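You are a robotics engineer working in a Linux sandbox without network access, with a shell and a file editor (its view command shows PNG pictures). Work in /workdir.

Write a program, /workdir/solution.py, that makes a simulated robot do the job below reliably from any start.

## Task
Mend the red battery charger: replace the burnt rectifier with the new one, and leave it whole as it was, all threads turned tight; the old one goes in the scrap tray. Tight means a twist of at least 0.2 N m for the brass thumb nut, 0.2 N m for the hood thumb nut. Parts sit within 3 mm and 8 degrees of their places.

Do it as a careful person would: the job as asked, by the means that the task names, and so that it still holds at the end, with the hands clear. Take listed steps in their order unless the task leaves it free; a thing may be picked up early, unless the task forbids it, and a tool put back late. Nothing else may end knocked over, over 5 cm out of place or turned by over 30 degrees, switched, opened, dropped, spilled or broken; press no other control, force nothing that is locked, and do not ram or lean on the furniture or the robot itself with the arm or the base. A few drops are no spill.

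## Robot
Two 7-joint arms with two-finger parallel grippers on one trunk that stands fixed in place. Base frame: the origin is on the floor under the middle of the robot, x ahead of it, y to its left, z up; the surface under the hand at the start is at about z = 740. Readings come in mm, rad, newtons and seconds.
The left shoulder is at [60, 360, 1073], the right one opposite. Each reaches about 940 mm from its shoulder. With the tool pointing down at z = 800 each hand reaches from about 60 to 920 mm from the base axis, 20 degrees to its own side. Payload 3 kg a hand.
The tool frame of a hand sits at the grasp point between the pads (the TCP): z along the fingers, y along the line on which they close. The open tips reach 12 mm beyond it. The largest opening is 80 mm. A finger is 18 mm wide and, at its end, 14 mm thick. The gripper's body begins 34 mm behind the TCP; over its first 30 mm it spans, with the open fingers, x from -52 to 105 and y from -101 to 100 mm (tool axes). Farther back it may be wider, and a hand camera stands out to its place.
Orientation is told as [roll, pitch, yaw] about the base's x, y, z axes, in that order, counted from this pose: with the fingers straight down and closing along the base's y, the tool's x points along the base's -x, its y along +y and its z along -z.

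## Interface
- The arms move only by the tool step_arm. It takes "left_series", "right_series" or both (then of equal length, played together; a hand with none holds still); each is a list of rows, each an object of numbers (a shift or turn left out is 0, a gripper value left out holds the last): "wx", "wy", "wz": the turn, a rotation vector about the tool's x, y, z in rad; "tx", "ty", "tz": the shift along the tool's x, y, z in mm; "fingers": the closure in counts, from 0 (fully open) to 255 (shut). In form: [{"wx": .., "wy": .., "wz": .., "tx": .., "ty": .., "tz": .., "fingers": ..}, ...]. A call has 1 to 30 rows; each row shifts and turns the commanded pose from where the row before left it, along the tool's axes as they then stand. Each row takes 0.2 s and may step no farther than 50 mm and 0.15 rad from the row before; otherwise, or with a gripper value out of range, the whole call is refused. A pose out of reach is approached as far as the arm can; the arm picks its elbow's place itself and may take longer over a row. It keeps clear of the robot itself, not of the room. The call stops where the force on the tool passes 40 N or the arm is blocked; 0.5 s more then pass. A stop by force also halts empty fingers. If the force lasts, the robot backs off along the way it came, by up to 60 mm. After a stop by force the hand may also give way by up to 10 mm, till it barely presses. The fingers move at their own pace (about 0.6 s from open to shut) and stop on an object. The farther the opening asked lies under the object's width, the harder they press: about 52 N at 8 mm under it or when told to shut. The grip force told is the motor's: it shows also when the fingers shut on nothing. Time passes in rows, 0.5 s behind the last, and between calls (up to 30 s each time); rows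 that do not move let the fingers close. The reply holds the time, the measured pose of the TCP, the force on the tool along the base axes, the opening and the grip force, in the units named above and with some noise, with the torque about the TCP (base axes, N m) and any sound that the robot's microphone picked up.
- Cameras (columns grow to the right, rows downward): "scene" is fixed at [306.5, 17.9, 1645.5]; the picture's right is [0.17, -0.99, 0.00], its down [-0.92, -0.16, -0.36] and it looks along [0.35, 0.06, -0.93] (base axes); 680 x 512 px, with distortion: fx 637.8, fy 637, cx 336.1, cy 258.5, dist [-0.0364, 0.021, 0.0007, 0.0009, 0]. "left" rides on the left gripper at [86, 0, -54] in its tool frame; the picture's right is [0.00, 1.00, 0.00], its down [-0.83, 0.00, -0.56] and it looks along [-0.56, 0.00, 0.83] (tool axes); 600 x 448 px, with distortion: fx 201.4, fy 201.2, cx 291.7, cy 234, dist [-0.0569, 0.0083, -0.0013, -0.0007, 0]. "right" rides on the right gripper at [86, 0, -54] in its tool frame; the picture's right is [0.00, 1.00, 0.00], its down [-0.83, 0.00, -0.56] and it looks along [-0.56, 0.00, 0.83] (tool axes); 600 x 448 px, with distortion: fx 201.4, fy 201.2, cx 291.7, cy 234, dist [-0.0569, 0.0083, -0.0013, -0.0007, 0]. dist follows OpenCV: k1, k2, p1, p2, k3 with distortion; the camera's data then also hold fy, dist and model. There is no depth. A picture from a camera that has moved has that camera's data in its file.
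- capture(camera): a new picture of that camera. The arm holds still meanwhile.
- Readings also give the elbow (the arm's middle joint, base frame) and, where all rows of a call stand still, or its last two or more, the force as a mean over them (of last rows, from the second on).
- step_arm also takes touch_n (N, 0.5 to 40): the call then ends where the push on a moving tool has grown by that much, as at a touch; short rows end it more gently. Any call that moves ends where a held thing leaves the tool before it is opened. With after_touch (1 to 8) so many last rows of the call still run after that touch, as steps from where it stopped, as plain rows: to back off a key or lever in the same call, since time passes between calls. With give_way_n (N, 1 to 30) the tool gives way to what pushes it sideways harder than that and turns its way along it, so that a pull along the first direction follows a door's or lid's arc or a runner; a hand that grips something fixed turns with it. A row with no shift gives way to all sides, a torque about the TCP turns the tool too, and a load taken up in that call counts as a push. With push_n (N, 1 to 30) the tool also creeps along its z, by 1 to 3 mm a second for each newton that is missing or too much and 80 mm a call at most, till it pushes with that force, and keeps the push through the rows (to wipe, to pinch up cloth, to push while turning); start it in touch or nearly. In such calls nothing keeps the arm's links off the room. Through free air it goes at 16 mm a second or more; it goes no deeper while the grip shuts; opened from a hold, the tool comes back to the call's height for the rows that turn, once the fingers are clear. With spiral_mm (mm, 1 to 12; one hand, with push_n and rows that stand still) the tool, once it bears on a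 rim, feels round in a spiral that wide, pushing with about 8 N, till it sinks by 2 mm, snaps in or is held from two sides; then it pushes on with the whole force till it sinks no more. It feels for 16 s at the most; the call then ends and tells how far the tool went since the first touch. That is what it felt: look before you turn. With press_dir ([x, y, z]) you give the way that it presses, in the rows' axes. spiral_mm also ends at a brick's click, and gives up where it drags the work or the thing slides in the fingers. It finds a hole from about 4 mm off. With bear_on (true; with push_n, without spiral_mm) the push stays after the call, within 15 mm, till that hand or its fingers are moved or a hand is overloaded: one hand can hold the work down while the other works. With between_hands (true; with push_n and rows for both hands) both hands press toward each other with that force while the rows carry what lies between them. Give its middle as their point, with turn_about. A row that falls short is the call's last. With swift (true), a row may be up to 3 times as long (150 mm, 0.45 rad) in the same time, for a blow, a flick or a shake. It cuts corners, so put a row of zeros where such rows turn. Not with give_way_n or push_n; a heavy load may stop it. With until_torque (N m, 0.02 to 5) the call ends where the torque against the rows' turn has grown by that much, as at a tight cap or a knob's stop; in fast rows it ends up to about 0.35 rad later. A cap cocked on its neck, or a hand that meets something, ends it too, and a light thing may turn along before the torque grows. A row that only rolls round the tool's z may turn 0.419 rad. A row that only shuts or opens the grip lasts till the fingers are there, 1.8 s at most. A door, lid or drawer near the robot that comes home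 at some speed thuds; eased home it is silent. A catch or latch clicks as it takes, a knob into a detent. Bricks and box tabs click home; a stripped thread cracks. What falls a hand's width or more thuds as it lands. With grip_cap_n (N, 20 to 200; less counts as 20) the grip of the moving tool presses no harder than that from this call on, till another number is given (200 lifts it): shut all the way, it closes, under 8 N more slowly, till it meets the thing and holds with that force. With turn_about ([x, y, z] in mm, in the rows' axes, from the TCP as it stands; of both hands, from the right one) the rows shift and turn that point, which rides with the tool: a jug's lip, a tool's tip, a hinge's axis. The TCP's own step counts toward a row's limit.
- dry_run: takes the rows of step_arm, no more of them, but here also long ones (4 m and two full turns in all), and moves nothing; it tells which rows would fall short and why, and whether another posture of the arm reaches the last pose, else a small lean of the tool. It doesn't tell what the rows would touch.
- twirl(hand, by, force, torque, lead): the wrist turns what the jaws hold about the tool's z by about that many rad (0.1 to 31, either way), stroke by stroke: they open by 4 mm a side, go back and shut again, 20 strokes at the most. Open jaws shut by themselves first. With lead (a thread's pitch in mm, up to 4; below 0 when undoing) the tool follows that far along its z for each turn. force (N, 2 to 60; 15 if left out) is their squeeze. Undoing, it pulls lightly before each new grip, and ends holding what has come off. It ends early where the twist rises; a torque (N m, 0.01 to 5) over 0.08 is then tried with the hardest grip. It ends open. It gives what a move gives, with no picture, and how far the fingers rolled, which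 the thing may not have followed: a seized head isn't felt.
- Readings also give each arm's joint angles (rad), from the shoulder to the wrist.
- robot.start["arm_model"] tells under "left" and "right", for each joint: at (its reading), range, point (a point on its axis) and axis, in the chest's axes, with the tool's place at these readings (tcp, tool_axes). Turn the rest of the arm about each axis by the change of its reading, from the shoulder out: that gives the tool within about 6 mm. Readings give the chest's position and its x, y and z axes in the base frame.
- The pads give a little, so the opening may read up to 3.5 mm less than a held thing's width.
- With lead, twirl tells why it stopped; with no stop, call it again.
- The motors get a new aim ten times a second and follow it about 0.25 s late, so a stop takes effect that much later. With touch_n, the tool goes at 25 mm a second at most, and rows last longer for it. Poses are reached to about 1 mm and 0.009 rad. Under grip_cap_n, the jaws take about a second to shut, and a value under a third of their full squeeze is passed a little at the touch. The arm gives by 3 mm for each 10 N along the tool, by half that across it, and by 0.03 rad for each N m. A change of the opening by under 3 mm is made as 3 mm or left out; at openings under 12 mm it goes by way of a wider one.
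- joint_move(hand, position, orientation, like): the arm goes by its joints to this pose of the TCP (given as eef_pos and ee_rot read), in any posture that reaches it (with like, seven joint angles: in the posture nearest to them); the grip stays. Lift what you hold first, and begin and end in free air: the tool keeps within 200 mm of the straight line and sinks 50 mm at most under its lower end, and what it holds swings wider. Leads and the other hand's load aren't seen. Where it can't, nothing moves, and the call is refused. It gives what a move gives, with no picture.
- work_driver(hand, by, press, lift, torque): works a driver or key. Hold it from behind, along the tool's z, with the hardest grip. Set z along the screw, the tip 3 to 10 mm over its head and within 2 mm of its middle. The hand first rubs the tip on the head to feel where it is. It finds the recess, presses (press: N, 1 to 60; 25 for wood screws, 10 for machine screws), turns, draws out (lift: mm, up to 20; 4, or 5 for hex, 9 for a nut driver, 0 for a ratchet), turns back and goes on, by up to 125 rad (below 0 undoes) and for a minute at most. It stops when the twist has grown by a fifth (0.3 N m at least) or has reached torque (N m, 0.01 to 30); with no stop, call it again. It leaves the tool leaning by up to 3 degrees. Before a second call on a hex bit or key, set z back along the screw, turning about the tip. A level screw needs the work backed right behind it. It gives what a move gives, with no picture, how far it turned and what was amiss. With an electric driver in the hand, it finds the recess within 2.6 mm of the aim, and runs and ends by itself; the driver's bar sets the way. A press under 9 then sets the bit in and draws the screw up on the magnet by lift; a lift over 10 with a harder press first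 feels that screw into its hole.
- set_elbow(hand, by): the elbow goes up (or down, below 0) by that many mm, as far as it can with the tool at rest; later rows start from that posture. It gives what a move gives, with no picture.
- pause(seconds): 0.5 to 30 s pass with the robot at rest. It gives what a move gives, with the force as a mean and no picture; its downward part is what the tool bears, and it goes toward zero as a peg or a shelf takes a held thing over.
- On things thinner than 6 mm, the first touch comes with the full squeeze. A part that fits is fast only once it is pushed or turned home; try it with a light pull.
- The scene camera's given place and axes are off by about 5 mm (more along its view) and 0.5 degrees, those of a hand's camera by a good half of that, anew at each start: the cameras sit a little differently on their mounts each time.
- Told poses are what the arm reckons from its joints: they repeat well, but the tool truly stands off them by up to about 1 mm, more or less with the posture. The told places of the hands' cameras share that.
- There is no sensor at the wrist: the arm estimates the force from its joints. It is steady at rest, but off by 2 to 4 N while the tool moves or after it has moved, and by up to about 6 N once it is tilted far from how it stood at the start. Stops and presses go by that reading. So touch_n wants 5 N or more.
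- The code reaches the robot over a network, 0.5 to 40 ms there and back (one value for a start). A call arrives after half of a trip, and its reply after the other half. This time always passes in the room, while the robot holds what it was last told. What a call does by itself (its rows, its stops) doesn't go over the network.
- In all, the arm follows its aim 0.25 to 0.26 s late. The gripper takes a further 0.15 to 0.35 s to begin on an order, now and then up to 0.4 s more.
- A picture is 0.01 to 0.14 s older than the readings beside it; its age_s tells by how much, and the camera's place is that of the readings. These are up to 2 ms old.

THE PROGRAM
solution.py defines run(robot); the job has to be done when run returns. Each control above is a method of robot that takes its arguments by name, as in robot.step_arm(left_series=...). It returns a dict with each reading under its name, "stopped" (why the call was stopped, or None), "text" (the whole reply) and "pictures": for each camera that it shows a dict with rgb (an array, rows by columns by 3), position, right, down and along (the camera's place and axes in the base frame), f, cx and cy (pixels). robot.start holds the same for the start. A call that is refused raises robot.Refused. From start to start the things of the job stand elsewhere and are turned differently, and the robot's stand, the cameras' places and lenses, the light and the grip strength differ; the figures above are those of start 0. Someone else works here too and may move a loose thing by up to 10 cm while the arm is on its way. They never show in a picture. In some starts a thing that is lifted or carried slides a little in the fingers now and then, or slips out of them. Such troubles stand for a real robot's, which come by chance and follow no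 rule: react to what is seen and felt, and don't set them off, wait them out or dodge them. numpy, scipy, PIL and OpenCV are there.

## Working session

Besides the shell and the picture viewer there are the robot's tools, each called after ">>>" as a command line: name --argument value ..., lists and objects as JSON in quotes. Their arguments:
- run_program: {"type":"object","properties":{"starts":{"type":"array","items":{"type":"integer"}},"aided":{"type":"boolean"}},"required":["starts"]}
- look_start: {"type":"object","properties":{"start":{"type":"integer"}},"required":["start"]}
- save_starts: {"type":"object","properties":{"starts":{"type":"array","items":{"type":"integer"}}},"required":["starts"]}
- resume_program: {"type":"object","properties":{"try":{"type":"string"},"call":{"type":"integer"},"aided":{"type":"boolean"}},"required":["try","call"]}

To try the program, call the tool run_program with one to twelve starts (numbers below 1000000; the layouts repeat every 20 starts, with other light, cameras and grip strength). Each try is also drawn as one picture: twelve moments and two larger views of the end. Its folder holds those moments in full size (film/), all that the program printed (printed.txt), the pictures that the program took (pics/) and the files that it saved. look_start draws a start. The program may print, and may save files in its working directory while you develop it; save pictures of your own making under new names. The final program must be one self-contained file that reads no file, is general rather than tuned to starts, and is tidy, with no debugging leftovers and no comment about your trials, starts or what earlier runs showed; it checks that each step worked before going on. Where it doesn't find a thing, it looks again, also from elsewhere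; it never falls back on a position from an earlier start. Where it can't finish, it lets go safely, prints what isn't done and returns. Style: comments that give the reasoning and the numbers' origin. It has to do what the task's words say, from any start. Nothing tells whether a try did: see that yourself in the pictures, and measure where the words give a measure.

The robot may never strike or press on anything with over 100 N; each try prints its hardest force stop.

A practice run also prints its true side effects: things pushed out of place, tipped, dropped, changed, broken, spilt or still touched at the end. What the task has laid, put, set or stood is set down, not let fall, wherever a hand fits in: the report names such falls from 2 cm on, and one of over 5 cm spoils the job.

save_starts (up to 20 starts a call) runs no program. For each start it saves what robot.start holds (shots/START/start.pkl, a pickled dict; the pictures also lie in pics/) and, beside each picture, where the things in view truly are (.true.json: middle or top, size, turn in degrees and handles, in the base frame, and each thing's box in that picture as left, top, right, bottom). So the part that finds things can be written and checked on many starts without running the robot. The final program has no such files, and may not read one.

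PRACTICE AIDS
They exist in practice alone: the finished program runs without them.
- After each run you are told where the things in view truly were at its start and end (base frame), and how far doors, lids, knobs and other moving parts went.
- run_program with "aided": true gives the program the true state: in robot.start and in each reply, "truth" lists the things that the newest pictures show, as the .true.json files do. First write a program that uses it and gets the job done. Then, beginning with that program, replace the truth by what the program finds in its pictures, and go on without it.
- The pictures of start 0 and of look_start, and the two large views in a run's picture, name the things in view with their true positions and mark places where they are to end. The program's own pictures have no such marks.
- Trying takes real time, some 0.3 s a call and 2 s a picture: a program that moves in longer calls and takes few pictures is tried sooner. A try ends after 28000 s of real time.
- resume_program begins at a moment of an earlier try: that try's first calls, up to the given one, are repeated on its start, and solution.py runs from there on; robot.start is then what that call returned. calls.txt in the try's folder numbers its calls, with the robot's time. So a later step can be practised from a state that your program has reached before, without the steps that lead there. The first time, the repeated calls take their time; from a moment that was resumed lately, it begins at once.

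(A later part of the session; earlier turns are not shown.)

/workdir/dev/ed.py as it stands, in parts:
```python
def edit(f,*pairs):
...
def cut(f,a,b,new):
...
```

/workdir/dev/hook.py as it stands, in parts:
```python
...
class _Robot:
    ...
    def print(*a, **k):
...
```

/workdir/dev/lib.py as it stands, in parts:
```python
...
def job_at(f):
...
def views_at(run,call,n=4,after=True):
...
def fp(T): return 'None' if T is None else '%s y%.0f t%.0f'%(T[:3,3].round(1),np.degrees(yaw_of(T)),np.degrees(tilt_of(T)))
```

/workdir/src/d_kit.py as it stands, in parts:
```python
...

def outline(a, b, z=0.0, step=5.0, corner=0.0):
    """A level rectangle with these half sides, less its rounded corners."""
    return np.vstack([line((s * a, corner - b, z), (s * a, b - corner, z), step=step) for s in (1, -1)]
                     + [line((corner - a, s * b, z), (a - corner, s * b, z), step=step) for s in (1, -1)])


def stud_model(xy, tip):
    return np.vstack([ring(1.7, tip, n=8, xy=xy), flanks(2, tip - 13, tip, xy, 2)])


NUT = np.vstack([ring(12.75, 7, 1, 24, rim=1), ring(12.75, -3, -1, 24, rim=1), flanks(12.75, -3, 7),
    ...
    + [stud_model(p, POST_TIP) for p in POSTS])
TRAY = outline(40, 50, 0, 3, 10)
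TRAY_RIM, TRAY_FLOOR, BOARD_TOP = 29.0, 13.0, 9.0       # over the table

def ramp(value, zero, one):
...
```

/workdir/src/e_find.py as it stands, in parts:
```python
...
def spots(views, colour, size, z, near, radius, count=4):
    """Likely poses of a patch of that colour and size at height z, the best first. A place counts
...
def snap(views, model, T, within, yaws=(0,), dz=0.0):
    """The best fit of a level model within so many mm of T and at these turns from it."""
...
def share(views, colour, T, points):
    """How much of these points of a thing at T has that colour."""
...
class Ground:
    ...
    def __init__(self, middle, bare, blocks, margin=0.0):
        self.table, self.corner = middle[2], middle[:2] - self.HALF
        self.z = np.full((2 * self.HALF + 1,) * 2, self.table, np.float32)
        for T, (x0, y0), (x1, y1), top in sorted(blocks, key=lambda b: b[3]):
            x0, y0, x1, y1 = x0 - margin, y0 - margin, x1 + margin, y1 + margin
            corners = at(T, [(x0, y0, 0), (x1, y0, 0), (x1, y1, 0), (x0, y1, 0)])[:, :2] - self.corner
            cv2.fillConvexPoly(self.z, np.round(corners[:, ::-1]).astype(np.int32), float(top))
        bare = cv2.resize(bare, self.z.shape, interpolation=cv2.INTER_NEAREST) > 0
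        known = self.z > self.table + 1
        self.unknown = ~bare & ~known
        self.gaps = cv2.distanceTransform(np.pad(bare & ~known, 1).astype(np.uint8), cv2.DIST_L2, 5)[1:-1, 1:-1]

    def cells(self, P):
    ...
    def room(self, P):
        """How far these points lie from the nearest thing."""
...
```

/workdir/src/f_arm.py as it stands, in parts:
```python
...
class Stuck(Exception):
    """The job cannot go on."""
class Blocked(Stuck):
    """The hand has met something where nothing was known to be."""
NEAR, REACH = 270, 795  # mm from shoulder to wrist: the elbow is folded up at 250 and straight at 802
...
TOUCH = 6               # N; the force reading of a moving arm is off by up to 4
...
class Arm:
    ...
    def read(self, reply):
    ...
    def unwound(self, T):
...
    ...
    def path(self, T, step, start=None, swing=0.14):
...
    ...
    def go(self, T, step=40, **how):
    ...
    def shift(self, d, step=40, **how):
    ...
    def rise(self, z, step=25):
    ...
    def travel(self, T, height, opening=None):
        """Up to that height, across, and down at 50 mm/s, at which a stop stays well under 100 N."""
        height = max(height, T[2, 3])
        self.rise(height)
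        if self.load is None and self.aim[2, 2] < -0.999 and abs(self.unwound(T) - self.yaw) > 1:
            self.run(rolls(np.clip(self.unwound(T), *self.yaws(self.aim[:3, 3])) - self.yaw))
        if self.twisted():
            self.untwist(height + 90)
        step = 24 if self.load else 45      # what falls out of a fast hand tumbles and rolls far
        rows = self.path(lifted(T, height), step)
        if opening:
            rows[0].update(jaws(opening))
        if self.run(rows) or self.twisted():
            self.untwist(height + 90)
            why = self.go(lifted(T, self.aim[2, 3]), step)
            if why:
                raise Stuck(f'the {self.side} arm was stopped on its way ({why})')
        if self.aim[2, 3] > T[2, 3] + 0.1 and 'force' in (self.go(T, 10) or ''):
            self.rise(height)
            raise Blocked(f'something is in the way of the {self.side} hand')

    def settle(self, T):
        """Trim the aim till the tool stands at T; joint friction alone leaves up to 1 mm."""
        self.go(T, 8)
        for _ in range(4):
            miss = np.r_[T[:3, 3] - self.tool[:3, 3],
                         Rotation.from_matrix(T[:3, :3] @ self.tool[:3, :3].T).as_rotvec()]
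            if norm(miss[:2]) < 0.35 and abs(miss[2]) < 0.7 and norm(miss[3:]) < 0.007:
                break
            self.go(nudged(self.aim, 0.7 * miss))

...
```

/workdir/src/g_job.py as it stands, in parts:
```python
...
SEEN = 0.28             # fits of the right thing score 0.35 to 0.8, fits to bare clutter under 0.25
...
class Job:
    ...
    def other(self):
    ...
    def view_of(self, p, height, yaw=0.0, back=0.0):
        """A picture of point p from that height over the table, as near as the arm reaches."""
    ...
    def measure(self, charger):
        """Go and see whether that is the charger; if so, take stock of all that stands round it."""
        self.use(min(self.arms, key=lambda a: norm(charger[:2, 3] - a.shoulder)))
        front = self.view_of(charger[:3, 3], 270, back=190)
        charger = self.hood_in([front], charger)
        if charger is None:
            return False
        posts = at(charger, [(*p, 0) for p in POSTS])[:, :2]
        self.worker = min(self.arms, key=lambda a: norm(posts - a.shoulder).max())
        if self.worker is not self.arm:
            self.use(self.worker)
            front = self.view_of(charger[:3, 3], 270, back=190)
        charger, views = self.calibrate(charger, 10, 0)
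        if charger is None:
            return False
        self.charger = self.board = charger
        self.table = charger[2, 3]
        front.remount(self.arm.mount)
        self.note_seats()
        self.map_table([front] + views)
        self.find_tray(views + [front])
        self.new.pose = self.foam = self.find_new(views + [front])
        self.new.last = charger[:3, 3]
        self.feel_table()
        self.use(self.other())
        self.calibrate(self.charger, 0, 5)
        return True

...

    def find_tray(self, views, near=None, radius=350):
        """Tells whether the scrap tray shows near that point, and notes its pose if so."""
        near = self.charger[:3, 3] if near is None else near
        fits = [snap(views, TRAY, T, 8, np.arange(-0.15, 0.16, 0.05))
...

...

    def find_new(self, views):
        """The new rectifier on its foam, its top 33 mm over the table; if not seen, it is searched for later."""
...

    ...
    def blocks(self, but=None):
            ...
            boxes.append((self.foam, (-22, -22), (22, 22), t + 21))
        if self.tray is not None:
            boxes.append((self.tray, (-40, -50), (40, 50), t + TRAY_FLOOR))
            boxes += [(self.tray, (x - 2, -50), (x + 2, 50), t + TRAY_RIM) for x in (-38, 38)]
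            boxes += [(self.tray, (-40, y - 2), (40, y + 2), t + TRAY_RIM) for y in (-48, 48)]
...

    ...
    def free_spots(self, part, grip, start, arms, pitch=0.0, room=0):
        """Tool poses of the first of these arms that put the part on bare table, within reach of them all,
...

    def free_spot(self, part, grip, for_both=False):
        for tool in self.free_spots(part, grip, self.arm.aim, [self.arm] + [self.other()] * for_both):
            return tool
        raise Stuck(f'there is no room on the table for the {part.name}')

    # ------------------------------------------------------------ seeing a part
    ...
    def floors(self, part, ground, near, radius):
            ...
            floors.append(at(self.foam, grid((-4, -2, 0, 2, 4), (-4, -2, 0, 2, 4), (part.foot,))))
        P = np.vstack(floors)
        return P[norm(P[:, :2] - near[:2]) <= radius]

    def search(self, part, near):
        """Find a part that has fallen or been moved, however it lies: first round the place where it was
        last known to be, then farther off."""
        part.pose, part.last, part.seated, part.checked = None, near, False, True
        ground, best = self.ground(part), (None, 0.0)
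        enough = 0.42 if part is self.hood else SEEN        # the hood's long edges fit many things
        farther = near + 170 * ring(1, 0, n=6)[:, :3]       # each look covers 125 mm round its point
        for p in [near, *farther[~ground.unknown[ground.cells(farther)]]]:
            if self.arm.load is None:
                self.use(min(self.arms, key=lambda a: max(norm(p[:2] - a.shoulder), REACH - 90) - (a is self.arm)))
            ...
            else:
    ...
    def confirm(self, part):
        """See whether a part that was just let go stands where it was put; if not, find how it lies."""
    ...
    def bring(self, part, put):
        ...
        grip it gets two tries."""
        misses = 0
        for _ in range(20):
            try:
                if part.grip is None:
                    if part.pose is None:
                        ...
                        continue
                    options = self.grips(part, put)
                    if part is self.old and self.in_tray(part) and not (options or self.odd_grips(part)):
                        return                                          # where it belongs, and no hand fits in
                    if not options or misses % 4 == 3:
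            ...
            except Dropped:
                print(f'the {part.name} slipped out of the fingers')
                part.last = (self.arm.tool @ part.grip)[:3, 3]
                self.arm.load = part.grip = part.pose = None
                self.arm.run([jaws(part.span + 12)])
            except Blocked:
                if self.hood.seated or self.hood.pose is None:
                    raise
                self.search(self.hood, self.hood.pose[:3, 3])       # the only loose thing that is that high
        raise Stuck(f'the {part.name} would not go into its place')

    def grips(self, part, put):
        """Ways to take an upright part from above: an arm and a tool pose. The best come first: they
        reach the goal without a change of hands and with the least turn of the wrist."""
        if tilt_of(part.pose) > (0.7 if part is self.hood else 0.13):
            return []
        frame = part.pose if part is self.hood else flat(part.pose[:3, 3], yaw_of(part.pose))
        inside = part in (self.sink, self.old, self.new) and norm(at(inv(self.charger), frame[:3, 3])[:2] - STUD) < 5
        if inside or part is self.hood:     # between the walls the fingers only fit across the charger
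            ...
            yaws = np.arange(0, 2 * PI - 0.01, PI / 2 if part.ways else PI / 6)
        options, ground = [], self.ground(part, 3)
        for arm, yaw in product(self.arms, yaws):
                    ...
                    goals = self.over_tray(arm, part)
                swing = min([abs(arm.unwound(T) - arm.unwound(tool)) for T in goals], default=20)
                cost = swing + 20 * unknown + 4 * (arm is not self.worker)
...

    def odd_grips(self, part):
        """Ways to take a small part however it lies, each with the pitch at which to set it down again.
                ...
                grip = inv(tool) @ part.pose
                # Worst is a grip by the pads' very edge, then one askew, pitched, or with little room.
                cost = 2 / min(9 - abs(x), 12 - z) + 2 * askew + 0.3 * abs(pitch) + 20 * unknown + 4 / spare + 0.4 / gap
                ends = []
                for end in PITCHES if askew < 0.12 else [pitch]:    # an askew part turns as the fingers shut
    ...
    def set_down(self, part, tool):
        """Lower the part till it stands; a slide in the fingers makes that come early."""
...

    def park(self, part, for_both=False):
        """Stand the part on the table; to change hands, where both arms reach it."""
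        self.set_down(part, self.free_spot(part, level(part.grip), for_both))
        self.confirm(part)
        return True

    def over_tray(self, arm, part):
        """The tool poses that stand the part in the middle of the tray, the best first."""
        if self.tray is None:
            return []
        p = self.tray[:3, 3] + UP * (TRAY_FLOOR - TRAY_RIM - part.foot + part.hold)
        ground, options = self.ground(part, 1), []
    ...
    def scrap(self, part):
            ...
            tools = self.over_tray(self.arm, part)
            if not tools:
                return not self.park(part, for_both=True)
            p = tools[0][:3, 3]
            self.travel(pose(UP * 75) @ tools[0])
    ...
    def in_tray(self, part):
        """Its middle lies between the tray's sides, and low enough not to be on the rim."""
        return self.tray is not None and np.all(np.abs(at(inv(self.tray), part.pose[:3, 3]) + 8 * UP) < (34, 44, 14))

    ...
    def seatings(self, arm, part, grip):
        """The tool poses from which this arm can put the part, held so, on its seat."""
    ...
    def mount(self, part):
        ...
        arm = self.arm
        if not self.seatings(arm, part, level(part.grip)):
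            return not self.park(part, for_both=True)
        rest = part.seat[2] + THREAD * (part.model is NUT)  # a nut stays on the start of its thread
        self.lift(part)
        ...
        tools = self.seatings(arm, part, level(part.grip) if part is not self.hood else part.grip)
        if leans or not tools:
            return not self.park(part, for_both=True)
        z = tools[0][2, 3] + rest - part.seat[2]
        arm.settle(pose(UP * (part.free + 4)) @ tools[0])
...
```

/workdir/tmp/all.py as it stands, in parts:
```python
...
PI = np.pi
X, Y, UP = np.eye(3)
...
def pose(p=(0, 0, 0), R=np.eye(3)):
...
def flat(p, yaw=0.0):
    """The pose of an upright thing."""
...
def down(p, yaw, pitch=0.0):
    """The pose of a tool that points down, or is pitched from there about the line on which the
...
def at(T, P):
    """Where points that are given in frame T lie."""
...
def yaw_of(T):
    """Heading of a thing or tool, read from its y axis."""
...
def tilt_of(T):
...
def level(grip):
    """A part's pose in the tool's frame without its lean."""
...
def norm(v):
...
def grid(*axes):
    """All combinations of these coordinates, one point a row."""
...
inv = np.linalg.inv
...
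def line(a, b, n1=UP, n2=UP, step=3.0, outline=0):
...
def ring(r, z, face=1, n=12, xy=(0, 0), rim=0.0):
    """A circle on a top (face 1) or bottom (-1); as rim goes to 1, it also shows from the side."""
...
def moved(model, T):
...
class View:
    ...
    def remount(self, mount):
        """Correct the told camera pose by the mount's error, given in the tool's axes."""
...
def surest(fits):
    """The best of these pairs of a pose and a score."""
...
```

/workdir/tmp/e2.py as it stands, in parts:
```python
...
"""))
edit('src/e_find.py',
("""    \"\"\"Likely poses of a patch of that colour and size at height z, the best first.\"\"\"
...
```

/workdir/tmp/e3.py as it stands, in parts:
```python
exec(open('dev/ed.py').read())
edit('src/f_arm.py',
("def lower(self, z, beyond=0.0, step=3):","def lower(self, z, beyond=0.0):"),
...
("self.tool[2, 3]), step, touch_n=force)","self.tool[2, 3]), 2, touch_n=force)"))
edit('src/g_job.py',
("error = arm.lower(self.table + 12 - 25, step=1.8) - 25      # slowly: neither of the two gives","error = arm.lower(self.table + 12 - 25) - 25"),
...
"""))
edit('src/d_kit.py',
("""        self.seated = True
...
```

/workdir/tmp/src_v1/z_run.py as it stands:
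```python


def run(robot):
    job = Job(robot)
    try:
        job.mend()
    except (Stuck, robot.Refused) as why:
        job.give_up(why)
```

```bash
cd /workdir && cat > tmp/e4.py <<'E'
exec(open('dev/ed.py').read())
cut('src/d_kit.py',"def outline(a, b","def stud_model",'''def outline(a, b, z=0.0, step=5.0, corner=0.0):
    """A level rectangle with these half sides, and corners of that radius."""
    arcs = moved(ring(corner, z, n=24), flat((0, 0, 0), PI / 24))
    arcs[:, :2] += np.sign(arcs[:, :2]) * [a - corner, b - corner]
    return np.vstack([line((s * a, corner - b, z), (s * a, b - corner, z), step=step) for s in (1, -1)]
                     + [line((corner - a, s * b, z), (a - corner, s * b, z), step=step) for s in (1, -1)]
                     + [arcs] * (corner > 0))


''')
edit('src/d_kit.py',("TRAY = outline(40, 50, 0, 3, 10)\n","TRAY = np.vstack([outline(40, 50, 0, 3, 10), outline(37.3, 47.3, 0, 3, 7.3)])       # both edges of its rim\n"))
edit('src/e_find.py',("""        self.unknown = ~bare & ~known
""","""        # Thin strips are only table that a known thing's side has hidden.
        self.unknown = cv2.morphologyEx(np.uint8(~bare & ~known), cv2.MORPH_OPEN, np.ones((13, 13))) > 0
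"""))
edit('src/f_arm.py',
("""        \"\"\"Up to that height, across, and down at 50 mm/s, at which a stop stays well under 100 N.\"\"\"
""","""        \"\"\"Up to that height, across, and down.\"\"\"
"""),
("""        if self.aim[2, 3] > T[2, 3] + 0.1 and 'force' in (self.go(T, 10) or ''):
            self.rise(height)
            raise Blocked(f'something is in the way of the {self.side} hand')
""","""        if self.aim[2, 3] > T[2, 3] + 0.1:
            self.descend(T)

    def descend(self, T):
        \"\"\"Go down through what should be free air, at 25 mm/s, and back up at a touch.\"\"\"
        if 'force' in (self.go(T, 5, touch_n=2 * TOUCH) or ''):
            self.shift(UP * 40, 10)
            raise Blocked(f'something is in the way of the {self.side} hand')
"""),
("        self.go(T, 8)\n        for _ in range(4):","        self.descend(T)\n        for _ in range(4):"))
edit('src/g_job.py',
("""        self.find_tray(views + [front])
""","""        if not self.find_tray(views + [front], charger[:3, 3], 350):
            self.seek_tray()
"""),
("""        if self.tray is not None:
            boxes.append((self.tray, (-40, -50), (40, 50), t + TRAY_FLOOR))
""","""        if self.tray is not None:
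            boxes.append((self.tray, (-40, -50), (40, 50), t + TRAY_FLOOR))
"""),
("""        if self.tray is None:
            return []
""",""),
("""        if self.tray is None:
            self.seek_tray()
        for _ in range(4):""","""        for _ in range(4):"""),
("return self.tray is not None and np.all(","return np.all("),
("""        P = np.vstack(floors)
""","""        P = np.vstack(floors)
        for twin in self.parts:             # it would be taken for the lost one
            if twin.model is part.model and twin.pose is not None:
                P = P[norm(P[:, :2] - twin.pose[:2, 3]) > 0.7 * part.span]
"""),
("""        ground, best = self.ground(part), (None, 0.0)
""","""        best = None, 0.0
"""),
("""        farther = near + 170 * ring(1, 0, n=6)[:, :3]       # each look covers 125 mm round its point
        for p in [near, *farther[~ground.unknown[ground.cells(farther)]]]:
""","""        for p in self.lookouts(near, 200 if part is self.hood else 125):
"""),
("""        last known to be, then farther off.\"\"\"""","""        last known to be, then all over the table.\"\"\""""),
("""    def free_spot(self, part, grip, for_both=False):
        for tool in self.free_spots(part, grip, self.arm.aim, [self.arm] + [self.other()] * for_both):
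            return tool
        raise Stuck(f'there is no room on the table for the {part.name}')
""","""    def free_spot(self, part, grip):
        for tool in self.free_spots(part, grip, self.arm.aim, [self.arm]):
            return tool
        raise Stuck(f'there is no room on the table for the {part.name}')

    def lookouts(self, near, apart):
        \"\"\"That point, and then others all over the table, the nearest first, that lie off unknown things.\"\"\"
        ground, steps = self.ground(), np.arange(-440, 441, 20.0)
        P = grid(steps, steps, (0,)) + self.board[:3, 3]
        P = P[~ground.unknown[ground.cells(P[:, None] + ring(70, 0)[:, :3])].any(1)]
        P = P[np.min([norm(P[:, :2] - arm.shoulder) for arm in self.arms], 0) < REACH]
        P = np.vstack([near, P[np.argsort(norm(P[:, :2] - near[:2]))]])
        while len(P):
            yield P[0]
            P = P[norm(P[:, :2] - P[0, :2]) > apart]
"""),
("""        misses = 0
        for _ in range(20):
            try:
""","""        misses = mishaps = 0
        for _ in range(20):
            if mishaps > 5:                 # that is no longer chance, and more of it would do harm
                break
            try:
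"""),
("""                print(f'the {part.name} slipped out of the fingers')
""","""                print(f'the {part.name} slipped out of the fingers')
                mishaps += 1
"""),
("""                if self.hood.seated or self.hood.pose is None:
                    raise
                self.search(self.hood, self.hood.pose[:3, 3])       # the only loose thing that is that high
""","""                mishaps, misses = mishaps + 1, misses + 1
                if not self.hood.seated and self.hood.pose is not None:     # it may have been moved
                    self.search(self.hood, self.hood.pose[:3, 3])
"""),
("options = self.grips(part, put)","options = self.grips(part, part.pose, put)"),
("""    def grips(self, part, put):
        \"\"\"Ways to take an upright part from above: an arm and a tool pose. The best come first: they
        reach the goal without a change of hands and with the least turn of the wrist.\"\"\"
        if tilt_of(part.pose) > (0.7 if part is self.hood else 0.13):
            return []
        frame = part.pose if part is self.hood else flat(part.pose[:3, 3], yaw_of(part.pose))
""","""    def grips(self, part, lies, put, only_good=False):
        \"\"\"Ways to take an upright part from above: an arm and a tool pose. The best come first: they
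        reach the goal without a change of hands and with the least turn of the wrist.\"\"\"
        if tilt_of(lies) > (0.7 if part is self.hood else 0.13):
            return []
        frame = lies if part is self.hood else flat(lies[:3, 3], yaw_of(lies))
"""),
("options, ground = [], self.ground(part, 3)","options, ground = [], self.ground(part, 8 if only_good else 3)"),
("""                swing = min([abs(arm.unwound(T) - arm.unwound(tool))""","""                if only_good and (unknown or not goals):
                    continue
                swing = min([abs(arm.unwound(T) - arm.unwound(tool))"""),
("    def odd_grips(self, part):","    def odd_grips(self, part, misses=0):"),
("""                # Worst is a grip by the pads' very edge, then one askew, pitched, or with little room.
                cost = 2 / min(9 - abs(x), 12 - z) + 2 * askew + 0.3 * abs(pitch) + 20 * unknown + 4 / spare + 0.4 / gap
""","""                # Bad is a grip by the pads' very edge, askew, pitched, or with little room; worse is
                # to lean over unknown things, and the more so once a way has failed.
                cost = 2 / min(9 - abs(x), 12 - z) + 2 * askew + 0.3 * abs(pitch) + 4 / spare + 0.4 / gap
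                cost += 60 * unknown * (1 + 3 * misses)
"""),
("self.odd_grips(part))\n                for arm","self.odd_grips(part, skip))\n                for arm"),
("""    def park(self, part, for_both=False):
        \"\"\"Stand the part on the table; to change hands, where both arms reach it.\"\"\"
        self.set_down(part, self.free_spot(part, level(part.grip), for_both))
        self.confirm(part)
        return True
""","""    def park(self, part):
        self.set_down(part, self.free_spot(part, level(part.grip)))
        self.confirm(part)
        return True

    def pass_on(self, part, put):
        \"\"\"Stand the part where one of the arms can take it anew, in a grip that reaches its goal.\"\"\"
        grip = level(part.grip)
        for tool in islice(self.free_spots(part, grip, self.arm.aim, self.arms), 0, None, 5):
            if self.grips(part, tool @ grip, put, only_good=True):
                self.set_down(part, tool)
                self.confirm(part)
                break
        else:
            self.park(part)
        return False
"""),
("""            if not tools:
                return not self.park(part, for_both=True)
""","""            if not tools:
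                return self.pass_on(part, self.scrap)
"""),
("""level(part.grip)):
            return not self.park(part, for_both=True)
""","""level(part.grip)):
            return self.pass_on(part, self.mount)
"""),
("""        if leans or not tools:
            return not self.park(part, for_both=True)
""","""        if leans or not tools:
            return self.pass_on(part, self.mount)
"""))
cut('src/g_job.py',"    def find_tray(self, views","    def find_new",'''    def find_tray(self, views, near, radius):
        """Tells whether the scrap tray shows near that point, and notes its pose if so. The chassis
        and the leaflets have its colour and straight edges too, but their colour goes on past its rim."""
        inside, beside = grid(np.arange(-30, 31, 10), np.arange(-40, 41, 10), (0,)), outline(52, 62)[:, :3]
        fits = [snap(views, TRAY, T, 8, np.arange(-0.15, 0.16, 0.05))
                for T in spots(views, 'silver', (80, 100), self.table + TRAY_RIM, near, radius, 3)
                if norm(T[:2, 3] - self.charger[:2, 3]) > 100]
        T, score = surest((T, s * ramp(share(views, 'silver', T, inside) - 2 * share(views, 'silver', T, beside), 0, 0.6))
                          for T, s in fits)
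        if score > SEEN:
            self.tray = T
        return score > SEEN

    def seek_tray(self):
        """Look for the tray where it was, then all over the table."""
        for p in self.lookouts((self.charger if self.tray is None else self.tray)[:3, 3], 170):
            if self.find_tray([self.view_of(p, 230)], p, 200):
                return
        raise Stuck('the scrap tray was not found')

''')
edit('src/g_job.py',("""        T, score = surest((T, s * ramp(share(views, 'silver', T, inside) - 2 * share(views, 'silver', T, beside), 0, 0.6))
                          for T, s in fits)
""","""        contrasts = [share(views, 'silver', T, inside) - 2 * share(views, 'silver', T, beside) for T, _ in fits]
        T, score = surest((T, s * ramp(c, 0, 0.6)) for (T, s), c in zip(fits, contrasts))
"""))
E
python tmp/e4.py && python build.py && cat > tmp/t12.py <<'E'
exec(open('dev/lib.py').read())
from multiprocessing import Pool
import time
def one(r):
    job=job_at(r+'/ck01.pkl'); fs=sorted(glob.glob(r+'/v*.pkl'))[:6]
    vs=[v for v in map(lv,fs) if job.worker.side in v.o['pictures']][:5]
    for v in vs: v.remount(job.worker.mount)
    true=at(job.charger,(-52,-185,29)); out=[]
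    ok=job.find_tray(vs,job.charger[:3,3],350); out.append('%.0f'%norm(job.tray[:2,3]-true[:2]) if ok else 'MISS')
    for l in open(r+'/log.txt'):
        if '< find_tray' in l and int(l[1:5])>100:
            v,j=views_at(r[5:],int(l[1:5]),1,False); ok=j.find_tray(v,v[0].tool[:3,3],110 if v[0].tool[2,3]<900 else 200)
            out.append('%.0f'%norm(j.tray[:2,3]-true[:2]) if ok else 'MISS')
    return r[14:]+':'+','.join(out)
with Pool(8) as p: print(' '.join(p.map(one,[os.path.dirname(f) for f in sorted(glob.glob('runs/02[4679]_*/ck01.pkl'))])))
for r in ('029_start128','027_start108','027_start105','027_start100','027_start101','027_start103','027_start107'):
    job=job_at('runs/%s/ck11.pkl'%r); n=job.new; o=job.grips(n,n.pose,job.mount); arm,tool=o[0]; grip=inv(tool)@n.pose
    print(r,[(a.side,round(np.degrees(yaw_of(t))),len(job.seatings(a,n,inv(t)@n.pose))) for a,t in o],end=' ')
    job.arm=arm; arm.aim=tool; n.grip=grip; t0=time.time()
    print(next((fp(t) for t in islice(job.free_spots(n,grip,tool,job.arms),0,None,5) if job.grips(n,t@grip,job.mount,True)),None),round(time.time()-t0,1))
print([tuple(p[:2].round().astype(int).tolist()) for p in job.lookouts(job.charger[:3,3],125)])
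E
OMP_NUM_THREADS=1 python tmp/t12.py 2>&1 | tail; grep -h "> take new" runs/027_start10[013578]/log.txt
```

```text
40:1,2,2 41:1,2,1 42:0,2,0 43:1,1,2 44:3 47:3,1,1 49:3,1,2 50:3,2,2,2 51:2,1,1 52:0,1,2 53:0,1,1 63:3,1,1 64:3,1,0 66:1,1 67:1,1,0 68:1,0,0 69:3,1,0 70:0,1,2 71:2,4 72:1,1,1 73:0,1 74:1,1,5 85:1,1,3 100:2,2,2 101:1,1,1 102:1,1,1 103:1,1,0 104:2,1,3 105:1,1,1 106:1,1,1 107:1,1,1 108:1,2,1 109:1,1,1 110:2,1,0 111:0,2,1 112:1,2,1,2 113:1,1,2,1 114:0,2,1,1 115:1,2,2 116:1,2,1,1 117:1,2,2,2 118:1,1 119:3,1,3 121:1,0,1,1 122:4,MISS 125:1,2,1 128:1,1,2
029_start128 [('right', 90, 0)] [503.4 160.8 765.1] y0 t180 0.1
027_start108 [('right', 90, 0)] [ 532.5 -150.4  764.8] y0 t180 0.1
027_start105 [('right', 90, 0)] [543.  -79.1 765. ] y-180 t180 0.1
027_start100 [('right', 90, 1)] [513.  -19.7 765.3] y0 t180 0.0
027_start101 [('right', 90, 1)] [ 472.5 -159.8  764.9] y0 t180 0.0
027_start103 [('right', 90, 1)] [ 462.1 -159.4  764.6] y-180 t180 0.0
027_start107 [('right', 90, 1)] [ 423.4 -270.4  765.4] y180 t180 0.0
[(623, 20), (503, 60), (663, 140), (583, -100), (743, -20), (543, 180), (463, -60), (703, -140), (403, 140), (503, -200), (363, 20), (383, -160), (463, -320), (343, -280), (843, -420), (383, -420)]
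[ 253  490.6] > take new rectifier right [724.4 -64.  777.3] y90.5 t180.0
[ 245  484.2] > take new rectifier right [671.9 -64.5 776.9] y90.2 t180.0
[ 254  495.0] > take new rectifier right [ 671.2 -114.1  776.6] y90.3 t180.0
[ 273  520.7] > take new rectifier right [773.4 -13.6 777. ] y90.3 t180.0
[ 294  557.8] > take new rectifier left [ 572.2 -108.8  765. ] y-89.7 t180.0
[ 251  475.0] > take new rectifier right [ 673.2 -165.4  777.4] y89.6 t180.0
[ 248  489.6] > take new rectifier right [772.  -65.2 776.8] y90.0 t180.0
[ 267  524.4] > take new rectifier left [ 571.2 -159.8  764.8] y-90.2 t180.0
```

```bash
cd /workdir && ls && wc -l src/*.py solution.py && cat build.py && cat dev/x4.py && cat dev/x3.py
```

```text
build.py
dev
lst.py
mm.py
mont.py
pics
runs
shots
solution.py
src
start0
tmp
    89 src/a_head.py
    46 src/b_shapes.py
   156 src/c_view.py
    99 src/d_kit.py
   145 src/e_find.py
   227 src/f_arm.py
   919 src/g_job.py
     8 src/z_run.py
  1689 solution.py
  3378 total
import sys,glob,base64,pickle,argparse
ap=argparse.ArgumentParser(); ap.add_argument('--dev',action='store_true'); ap.add_argument('--ck'); ap.add_argument('--stop',type=int,default=-1); ap.add_argument('--extra'); a=ap.parse_args()
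src=''.join(open(f).read() for f in sorted(glob.glob('/workdir/src/[a-z]_*.py')))
if a.dev or a.ck or a.extra:
    r=b''
    if a.ck:
        r=open(a.ck,'rb').read(); st=pickle.loads(r)
        if 'state' in st: st=st['state']; r=pickle.dumps(st)
        print('resume at call',st['_n'])
    src+='\nRESUME=%r\nSTOP_AT=%d\nEXTRA=None\n'%(base64.b64encode(r),a.stop)+open('/workdir/dev/hook.py').read()
    if a.extra: src+='\n'+open(a.extra).read()
compile(src,'s','exec'); open('/workdir/solution.py','w').write(src)
# injected drops (practice only)
def EXTRA(job):
    rng=np.random.default_rng(int(abs(job.arms[0].tool[0,3]*1000+job.arms[1].tool[1,3]*10+time.time()*1000))%2**31)
    st=dict(due=None,n=0,seen=set())
    hold=Job.hold
    def hold2(self,part):
        hold(self,part); st['due']=None
        key=(self.done,)
        if key in st['seen']: return
        st['seen'].add(key)
        if rng.random()<CHANCE(self,part): st['due']=min(0.3+rng.exponential(2.7),9)
    Job.hold=hold2
    run0=Arm.run
    def run2(self,rows,**how):
        if self.load is None or st['due'] is None or not any(abs(r.get(k,0))>.01 for r in rows for k in ('tx','ty','tz')): return run0(self,rows,**how)
        k=int(max(st['due'],0)/0.2)
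        if k>=len(rows):
            st['due']-=0.2*len(rows)+0.5
            return run0(self,rows,**how)
        st['due']=None
        rows=[dict(r) for r in rows[:k+3]]; rows[k].update(jaws(self.width+5))
        part=self.load; self.load=None
        try: run0(self,rows,**how)
        finally: self.load=part
        _log('INJECT',part.name,'at',self.tool[:3,3],'rel',at(inv(job.charger),self.tool[:3,3]))
        raise Dropped
    Arm.run=run2
def CHANCE(job,part): return 0.4
def CHANCE(job,part): return 0.0 if part is job.old else 0.25
_EXTRA3=EXTRA
def EXTRA(job):
    _EXTRA3(job)
    st=dict(tray=False,room=False)
    ft=Job.find_tray
    def ft2(self,*a):
        r=ft(self,*a)
        if self.arm.load is self.old and not st['tray']:
            st['tray']=True; arm=self.arm; arm.load=None
            rng=np.random.default_rng(int(time.time()*1000)%2**31)
            arm.shift(np.r_[rng.uniform(-12,12,2),0]); arm.run([jaws(arm.width+5)]); arm.load=self.old
            _log('INJECT burnt rectifier at',arm.tool[:3,3],'rel',at(inv(job.charger),arm.tool[:3,3])); raise Dropped
        return r
    Job.find_tray=ft2
    li=Job.look_inside
    def li2(self):
        li(self)
        if int(self.arms[0].mount[0]*1e4)%2:
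            _log('MAKE ROOM'); self.make_room(min(self.nuts,key=lambda n:norm(n.pose[:3,3]-self.hood.pose[:3,3])))
    Job.look_inside=li2
# injected drops (practice only)
def EXTRA(job):
    rng=np.random.default_rng(int(abs(job.arms[0].tool[0,3]*1000+job.arms[1].tool[1,3]*10+time.time()*1000))%2**31)
    st=dict(due=None,n=0,seen=set())
    hold=Job.hold
    def hold2(self,part):
        hold(self,part); st['due']=None
        key=(self.done,)
        if key in st['seen']: return
        st['seen'].add(key)
        if rng.random()<CHANCE(self,part): st['due']=min(0.3+rng.exponential(2.7),9)
    Job.hold=hold2
    run0=Arm.run
    def run2(self,rows,**how):
        if self.load is None or st['due'] is None or not any(abs(r.get(k,0))>.01 for r in rows for k in ('tx','ty','tz')): return run0(self,rows,**how)
        k=int(max(st['due'],0)/0.2)
        if k>=len(rows):
            st['due']-=0.2*len(rows)+0.5
            return run0(self,rows,**how)
        st['due']=None
        rows=[dict(r) for r in rows[:k+3]]; rows[k].update(jaws(self.width+5))
        part=self.load; self.load=None
        try: run0(self,rows,**how)
        finally: self.load=part
        _log('INJECT',part.name,'at',self.tool[:3,3],'rel',at(inv(job.charger),self.tool[:3,3]))
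        raise Dropped
    Arm.run=run2
def CHANCE(job,part): return 0.4
```

```bash
cd /workdir && cat src/a_head.py src/f_arm.py src/z_run.py
```

```text
"""Mend the red battery charger: the new rectifier takes the place of the burnt one.

The charger's leaflet gives the order: rectifier, heat sink and brass nut on the middle stud, then
the hood and its two nuts. The program takes these off, parks them on bare table, and builds up again.

Things are found by laying edge models of the parts on the hand cameras' pictures. A part is looked
at just before it is taken, in the fingers before it goes on a stud, and again after it is let go.
One that has fallen or been moved is searched for, stood up and taken again.

Lengths are in mm, angles in rad, and poses are 4 x 4 matrices in the base frame.
"""
import copy
from contextlib import suppress
from itertools import islice, product

import cv2
import numpy as np
from scipy.spatial.transform import Rotation

PI = np.pi
X, Y, UP = np.eye(3)


# ---------------------------------------------------------------- poses

def pose(p=(0, 0, 0), R=np.eye(3)):
    T = np.eye(4)
    T[:3, :3], T[:3, 3] = R, p
    return T


def turn(w):
    return Rotation.from_rotvec(w).as_matrix()


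def flat(p, yaw=0.0):
    """The pose of an upright thing."""
    return pose(p, turn(UP * yaw))


def down(p, yaw, pitch=0.0):
    """The pose of a tool that points down, or is pitched from there about the line on which the
    fingers close; a pitch above 0 raises the camera."""
    return pose(p, turn(UP * yaw) @ np.diag([-1.0, 1.0, -1.0]) @ turn(Y * pitch))


def at(T, P):
    """Where points that are given in frame T lie."""
    return np.asarray(P, float) @ T[:3, :3].T + T[:3, 3]


def nudged(T, d):
    """T shifted by d[:3] and turned about its own origin by d[3:]."""
    return pose(T[:3, 3] + d[:3], turn(d[3:]) @ T[:3, :3])


def yaw_of(T):
    """Heading of a thing or tool, read from its y axis."""
    return np.arctan2(-T[0, 1], T[1, 1])


def tilt_of(T):
    return np.arccos(np.clip(T[2, 2], -1, 1))


def angle_between(A, B):
    return Rotation.from_matrix(A[:3, :3].T @ B[:3, :3]).magnitude()


def level(grip):
    """A part's pose in the tool's frame without its lean."""
    tool = down((0, 0, 0), 0)
    return inv(tool) @ flat(at(tool, grip[:3, 3]), yaw_of(tool @ grip))


def wrap(a, period=2 * PI):
    return (a + period / 2) % period - period / 2


def norm(v):
    return np.linalg.norm(v, axis=-1)


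def grid(*axes):
    """All combinations of these coordinates, one point a row."""
    return np.stack(np.meshgrid(*axes, indexing='ij'), -1).reshape(-1, len(axes))


inv = np.linalg.inv


# ---------------------------------------------------------------- an arm

class Dropped(Exception):
    """The held part has left the fingers."""


class Stuck(Exception):
    """The job cannot go on."""


class Blocked(Stuck):
    """The hand has met something where nothing was known to be."""


NEAR, REACH = 270, 795  # mm from shoulder to wrist: the elbow is folded up at 250 and straight at 802
WRIST = (-3.4, 1.85)    # the last joint's range, less 0.25 rad at each end
TOUCH = 6               # N; the force reading of a moving arm is off by up to 4


def slab(xs, ys, z):
    return grid(*[np.linspace(lo, hi, int((hi - lo) / 7) + 2) for lo, hi in (xs, ys)], (z,))


# The gripper's body, its cable plug, the camera and the wrist, as points in the tool's frame.
BODY = np.vstack([slab((-22, 22), (-101, 101), -34), slab((-33, 33), (-101, 101), -46),
                  slab((-52, -33), (-70, 70), -45), slab((33, 105), (-30, 30), -44)]
                 + [slab((x, x), (-y, y), z) for x, y in ((-52, 70), (-33, 101), (105, 30)) for z in (-60, -75, -90)]
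                 + [ring(r, z, n=40)[:, :3] for r, z in ((50, -105), (55, -135), (60, -165), (130, -207))])
# A finger, with y from its pad: 18 mm wide, 14 mm thick at its end and thicker toward its root.
FINGER = np.array([(x, y, z) for x in (-9, -4.5, 0, 4.5, 9)
                   for y, z in ((0, 12), (4, 12), (9, 12), (14, 12), (0, 3), (7, 3), (14, 3), (0, -5), (7, -5),
                                (14, -5), (0, -12), (10, -12), (20, -12), (0, -22), (13, -22), (26, -20))])


def hand_points(opening):
    finger = FINGER + Y * opening / 2
    return np.vstack([finger, finger * [1, -1, 1], BODY])


class Arm:
    """Rows are steps from the commanded pose, so that one (aim) is kept beside the measured one (tool)."""

    def __init__(self, robot, side):
        self.robot, self.side = robot, side
        self.sign = 1 if side == 'left' else -1
        self.shoulder = np.array(robot.start['arm_model'][side]['point'][0][:2], float)
        self.mount = np.zeros(6)        # how far the camera sits off its told place
        self.load = None
        self.empty = 0.0                # the opening to which the fingers go if the load leaves them
        self.yaw = 0.0                  # of the aim, counted on beyond half a turn
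        self.read(robot.start)
        self.sync()

    def read(self, reply):
        def get(name):
            return np.array(reply[f'{self.side}_{name}'], float)
        R = Rotation.from_euler('xyz', get('ee_rot')).as_matrix() @ np.diag([-1.0, 1.0, -1.0])
        self.tool = pose(get('eef_pos'), R)
        self.width, self.twist = float(get('width')), float(get('wrist_torque')[2])
        self.joints = get('joint angles')

    def sync(self):
        self.aim = self.tool.copy()
        self.yaw += wrap(yaw_of(self.tool) - self.yaw)

    def heading(self, p):
        return np.arctan2(*(p[:2] - self.shoulder)[::-1])

    def yaws(self, p):
        """The tool's lowest and highest yaw at p; the wrist turns with the arm's heading, and a
        little more as the elbow swings out."""
        return sorted(1.25 * self.heading(p) + self.sign * q for q in WRIST)

    def unwound(self, T):
        """T's yaw, counted so that it falls in the wrist's range."""
        middle = np.mean(self.yaws(T[:3, 3]))
        return middle + wrap(yaw_of(T) - middle)

    def reaches(self, T):
        low, high = self.yaws(T[:3, 3])
        wrist = at(T, (0, 0, -207))         # by the arm's model
        return NEAR < norm(wrist[:2] - self.shoulder) < REACH and low - 0.01 <= self.unwound(T) <= high + 0.01

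    def run(self, rows, **how):
        """Play rows and keep track of the commanded pose. Tells why it stopped, if it did."""
        for i in range(0, len(rows), 30):
            part = rows[i:i + 30]
            reply = self.robot.step_arm(**{f'{self.side}_series': part}, **how)
            self.read(reply)
            before = self.yaw
            for row in part:
                step = np.array([row.get(k, 0.0) for k in ('tx', 'ty', 'tz', 'wx', 'wy', 'wz')])
                self.aim = self.aim @ pose(step[:3], turn(step[3:]))
                self.yaw += wrap(yaw_of(self.aim) - self.yaw)
            short = norm(self.aim[:3, 3] - self.tool[:3, 3]) > 6
            why = reply['stopped'] or ('it fell short' if short and 'push_n' not in how else None)
            if why or 'push_n' in how:
                self.yaw = (self.yaw + before) / 2
                self.sync()
            if self.load and (self.width < self.empty + 2 or 'left the tool' in (why or '')):
                raise Dropped
            if why:
                return why
        return None

    def path(self, T, step, start=None, swing=0.14):
        """Rows along a straight line to T, with the wrist going the way that its range allows;
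        a row may turn by 0.15 rad."""
        yaws = np.array([self.yaw if start is None else self.unwound(start), self.unwound(T)])
        start = self.aim if start is None else start
        first, last = (turn(-UP * y) @ P[:3, :3] for y, P in zip(yaws, (start, T)))
        lean = Rotation.from_matrix(first.T @ last).as_rotvec()
        shift = T[:3, 3] - start[:3, 3]
        n = int(max(norm(shift) / step, (abs(yaws[1] - yaws[0]) + norm(lean)) / swing)) + 1
        poses = [pose(start[:3, 3] + s * shift, turn(UP * (yaws @ [1 - s, s])) @ first @ turn(s * lean))
                 for s in np.linspace(0, 1, n + 1)]
        steps = [inv(a) @ b for a, b in zip(poses, poses[1:])]
        return [dict(zip(('tx', 'ty', 'tz', 'wx', 'wy', 'wz'),
                         map(float, (*S[:3, 3], *Rotation.from_matrix(S[:3, :3]).as_rotvec())))) for S in steps]

    def could_visit(self, stops, height):
        """Ask the robot whether the arm can dip down to these poses, one after the other, from that height."""
        poses = [P for T in stops for P in (lifted(T, height), T, lifted(T, height))][:-1]
        rows = [row for start, T in zip([None] + poses, poses) for row in self.path(T, 300, start, 0.7)]
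        return 'fall short' not in self.robot.dry_run(**{f'{self.side}_series': rows[:30]})['text']

    def go(self, T, step=40, **how):
        return self.run(self.path(T, step), **how)

    def shift(self, d, step=40, **how):
        return self.go(pose(d) @ self.aim, step, **how)

    def rise(self, z, step=25):
        if self.aim[2, 3] < z - 0.5:
            self.shift(UP * (z - self.aim[2, 3]), step)

    def twisted(self):
        """In the plain posture the two roll joints stay well under a quarter turn."""
        return abs(self.joints[2]) > 1.3 or abs(self.joints[4]) > 1.3 and self.aim[2, 2] < -0.999

    def untwist(self, height):
        """Passing over the shoulder, or through a stretched wrist, can leave two joints turned against
        each other, and one of them then runs out of range. Take up the plain posture again, high
        enough for the 50 mm by which the tool may sink meanwhile."""
        self.rise(height)
        heading = self.heading(self.aim[:3, 3])
        like = [-self.sign * heading, 0.4, 0, 1.8, 0, 1.0, self.sign * (self.yaw - heading)]
        angles = Rotation.from_matrix(self.aim[:3, :3] @ np.diag([-1.0, 1.0, -1.0])).as_euler('xyz')
        try:
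            self.read(self.robot.joint_move(hand=self.side, position=self.aim[:3, 3].tolist(),
                                            orientation=angles.tolist(), like=[float(q) for q in like]))
        except self.robot.Refused:
            return
        self.sync()

    def travel(self, T, height, opening=None):
        """Up to that height, across, and down."""
        height = max(height, T[2, 3])
        self.rise(height)
        if self.load is None and self.aim[2, 2] < -0.999 and abs(self.unwound(T) - self.yaw) > 1:
            self.run(rolls(np.clip(self.unwound(T), *self.yaws(self.aim[:3, 3])) - self.yaw))
        if self.twisted():
            self.untwist(height + 90)
        step = 24 if self.load else 45      # what falls out of a fast hand tumbles and rolls far
        rows = self.path(lifted(T, height), step)
        if opening:
            rows[0].update(jaws(opening))
        if self.run(rows) or self.twisted():
            self.untwist(height + 90)
            why = self.go(lifted(T, self.aim[2, 3]), step)
            if why:
                raise Stuck(f'the {self.side} arm was stopped on its way ({why})')
        if self.aim[2, 3] > T[2, 3] + 0.1:
            self.descend(T)

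    def descend(self, T):
        """Go down through what should be free air, at 25 mm/s, and back up at a touch."""
        if 'force' in (self.go(T, 5, touch_n=2 * TOUCH) or ''):
            self.shift(UP * 40, 10)
            raise Blocked(f'something is in the way of the {self.side} hand')

    def settle(self, T):
        """Trim the aim till the tool stands at T; joint friction alone leaves up to 1 mm."""
        self.descend(T)
        for _ in range(4):
            miss = np.r_[T[:3, 3] - self.tool[:3, 3],
                         Rotation.from_matrix(T[:3, :3] @ self.tool[:3, :3].T).as_rotvec()]
            if norm(miss[:2]) < 0.35 and abs(miss[2]) < 0.7 and norm(miss[3:]) < 0.007:
                break
            self.go(nudged(self.aim, 0.7 * miss))

    def lower(self, z, beyond=0.0):
        """Sink to height z, or so far beyond it, till something is touched; at 10 mm/s, since hard
        things meet with a jolt. Tells how far above z the tool stayed. An early stop is tried
        again a little harder, as it may be a false one."""
        for force in (TOUCH, TOUCH + 3):
            self.shift(UP * (z - beyond - self.tool[2, 3]), 2, touch_n=force)
            if self.tool[2, 3] < z + 1.5:
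                break
        return self.tool[2, 3] - z

    def grip(self, least, force):
        """Shut on something at least that wide. The fingers are told to stop 10 mm under that, which
        gives the full force, yet keeps them off the stud if the part should leave them."""
        self.empty = max(least - 10, 0)
        self.run([jaws(self.empty), {}], grip_cap_n=force)

    def look(self):
        picture = self.robot.capture(camera=self.side)['pictures'][self.side]
        return View(picture, self.tool, self.width, self.mount)


def lifted(T, z):
    return pose((*T[:2, 3], z), T[:3, :3])


def jaws(opening):
    """The row for an opening in mm."""
    return {'fingers': int(round(255 * (1 - min(opening, 80) / 80)))}


def rolls(angle, step=0.41):
    """Rows that change a downward tool's yaw by this angle; a pure roll may be 0.419 rad a row."""
    n = int(abs(angle) / step) + 1
    return [{'wz': float(-angle / n)}] * n


def run(robot):
    job = Job(robot)
    try:
        job.mend()
    except (Stuck, Dropped, robot.Refused) as why:
        job.give_up(why)
```

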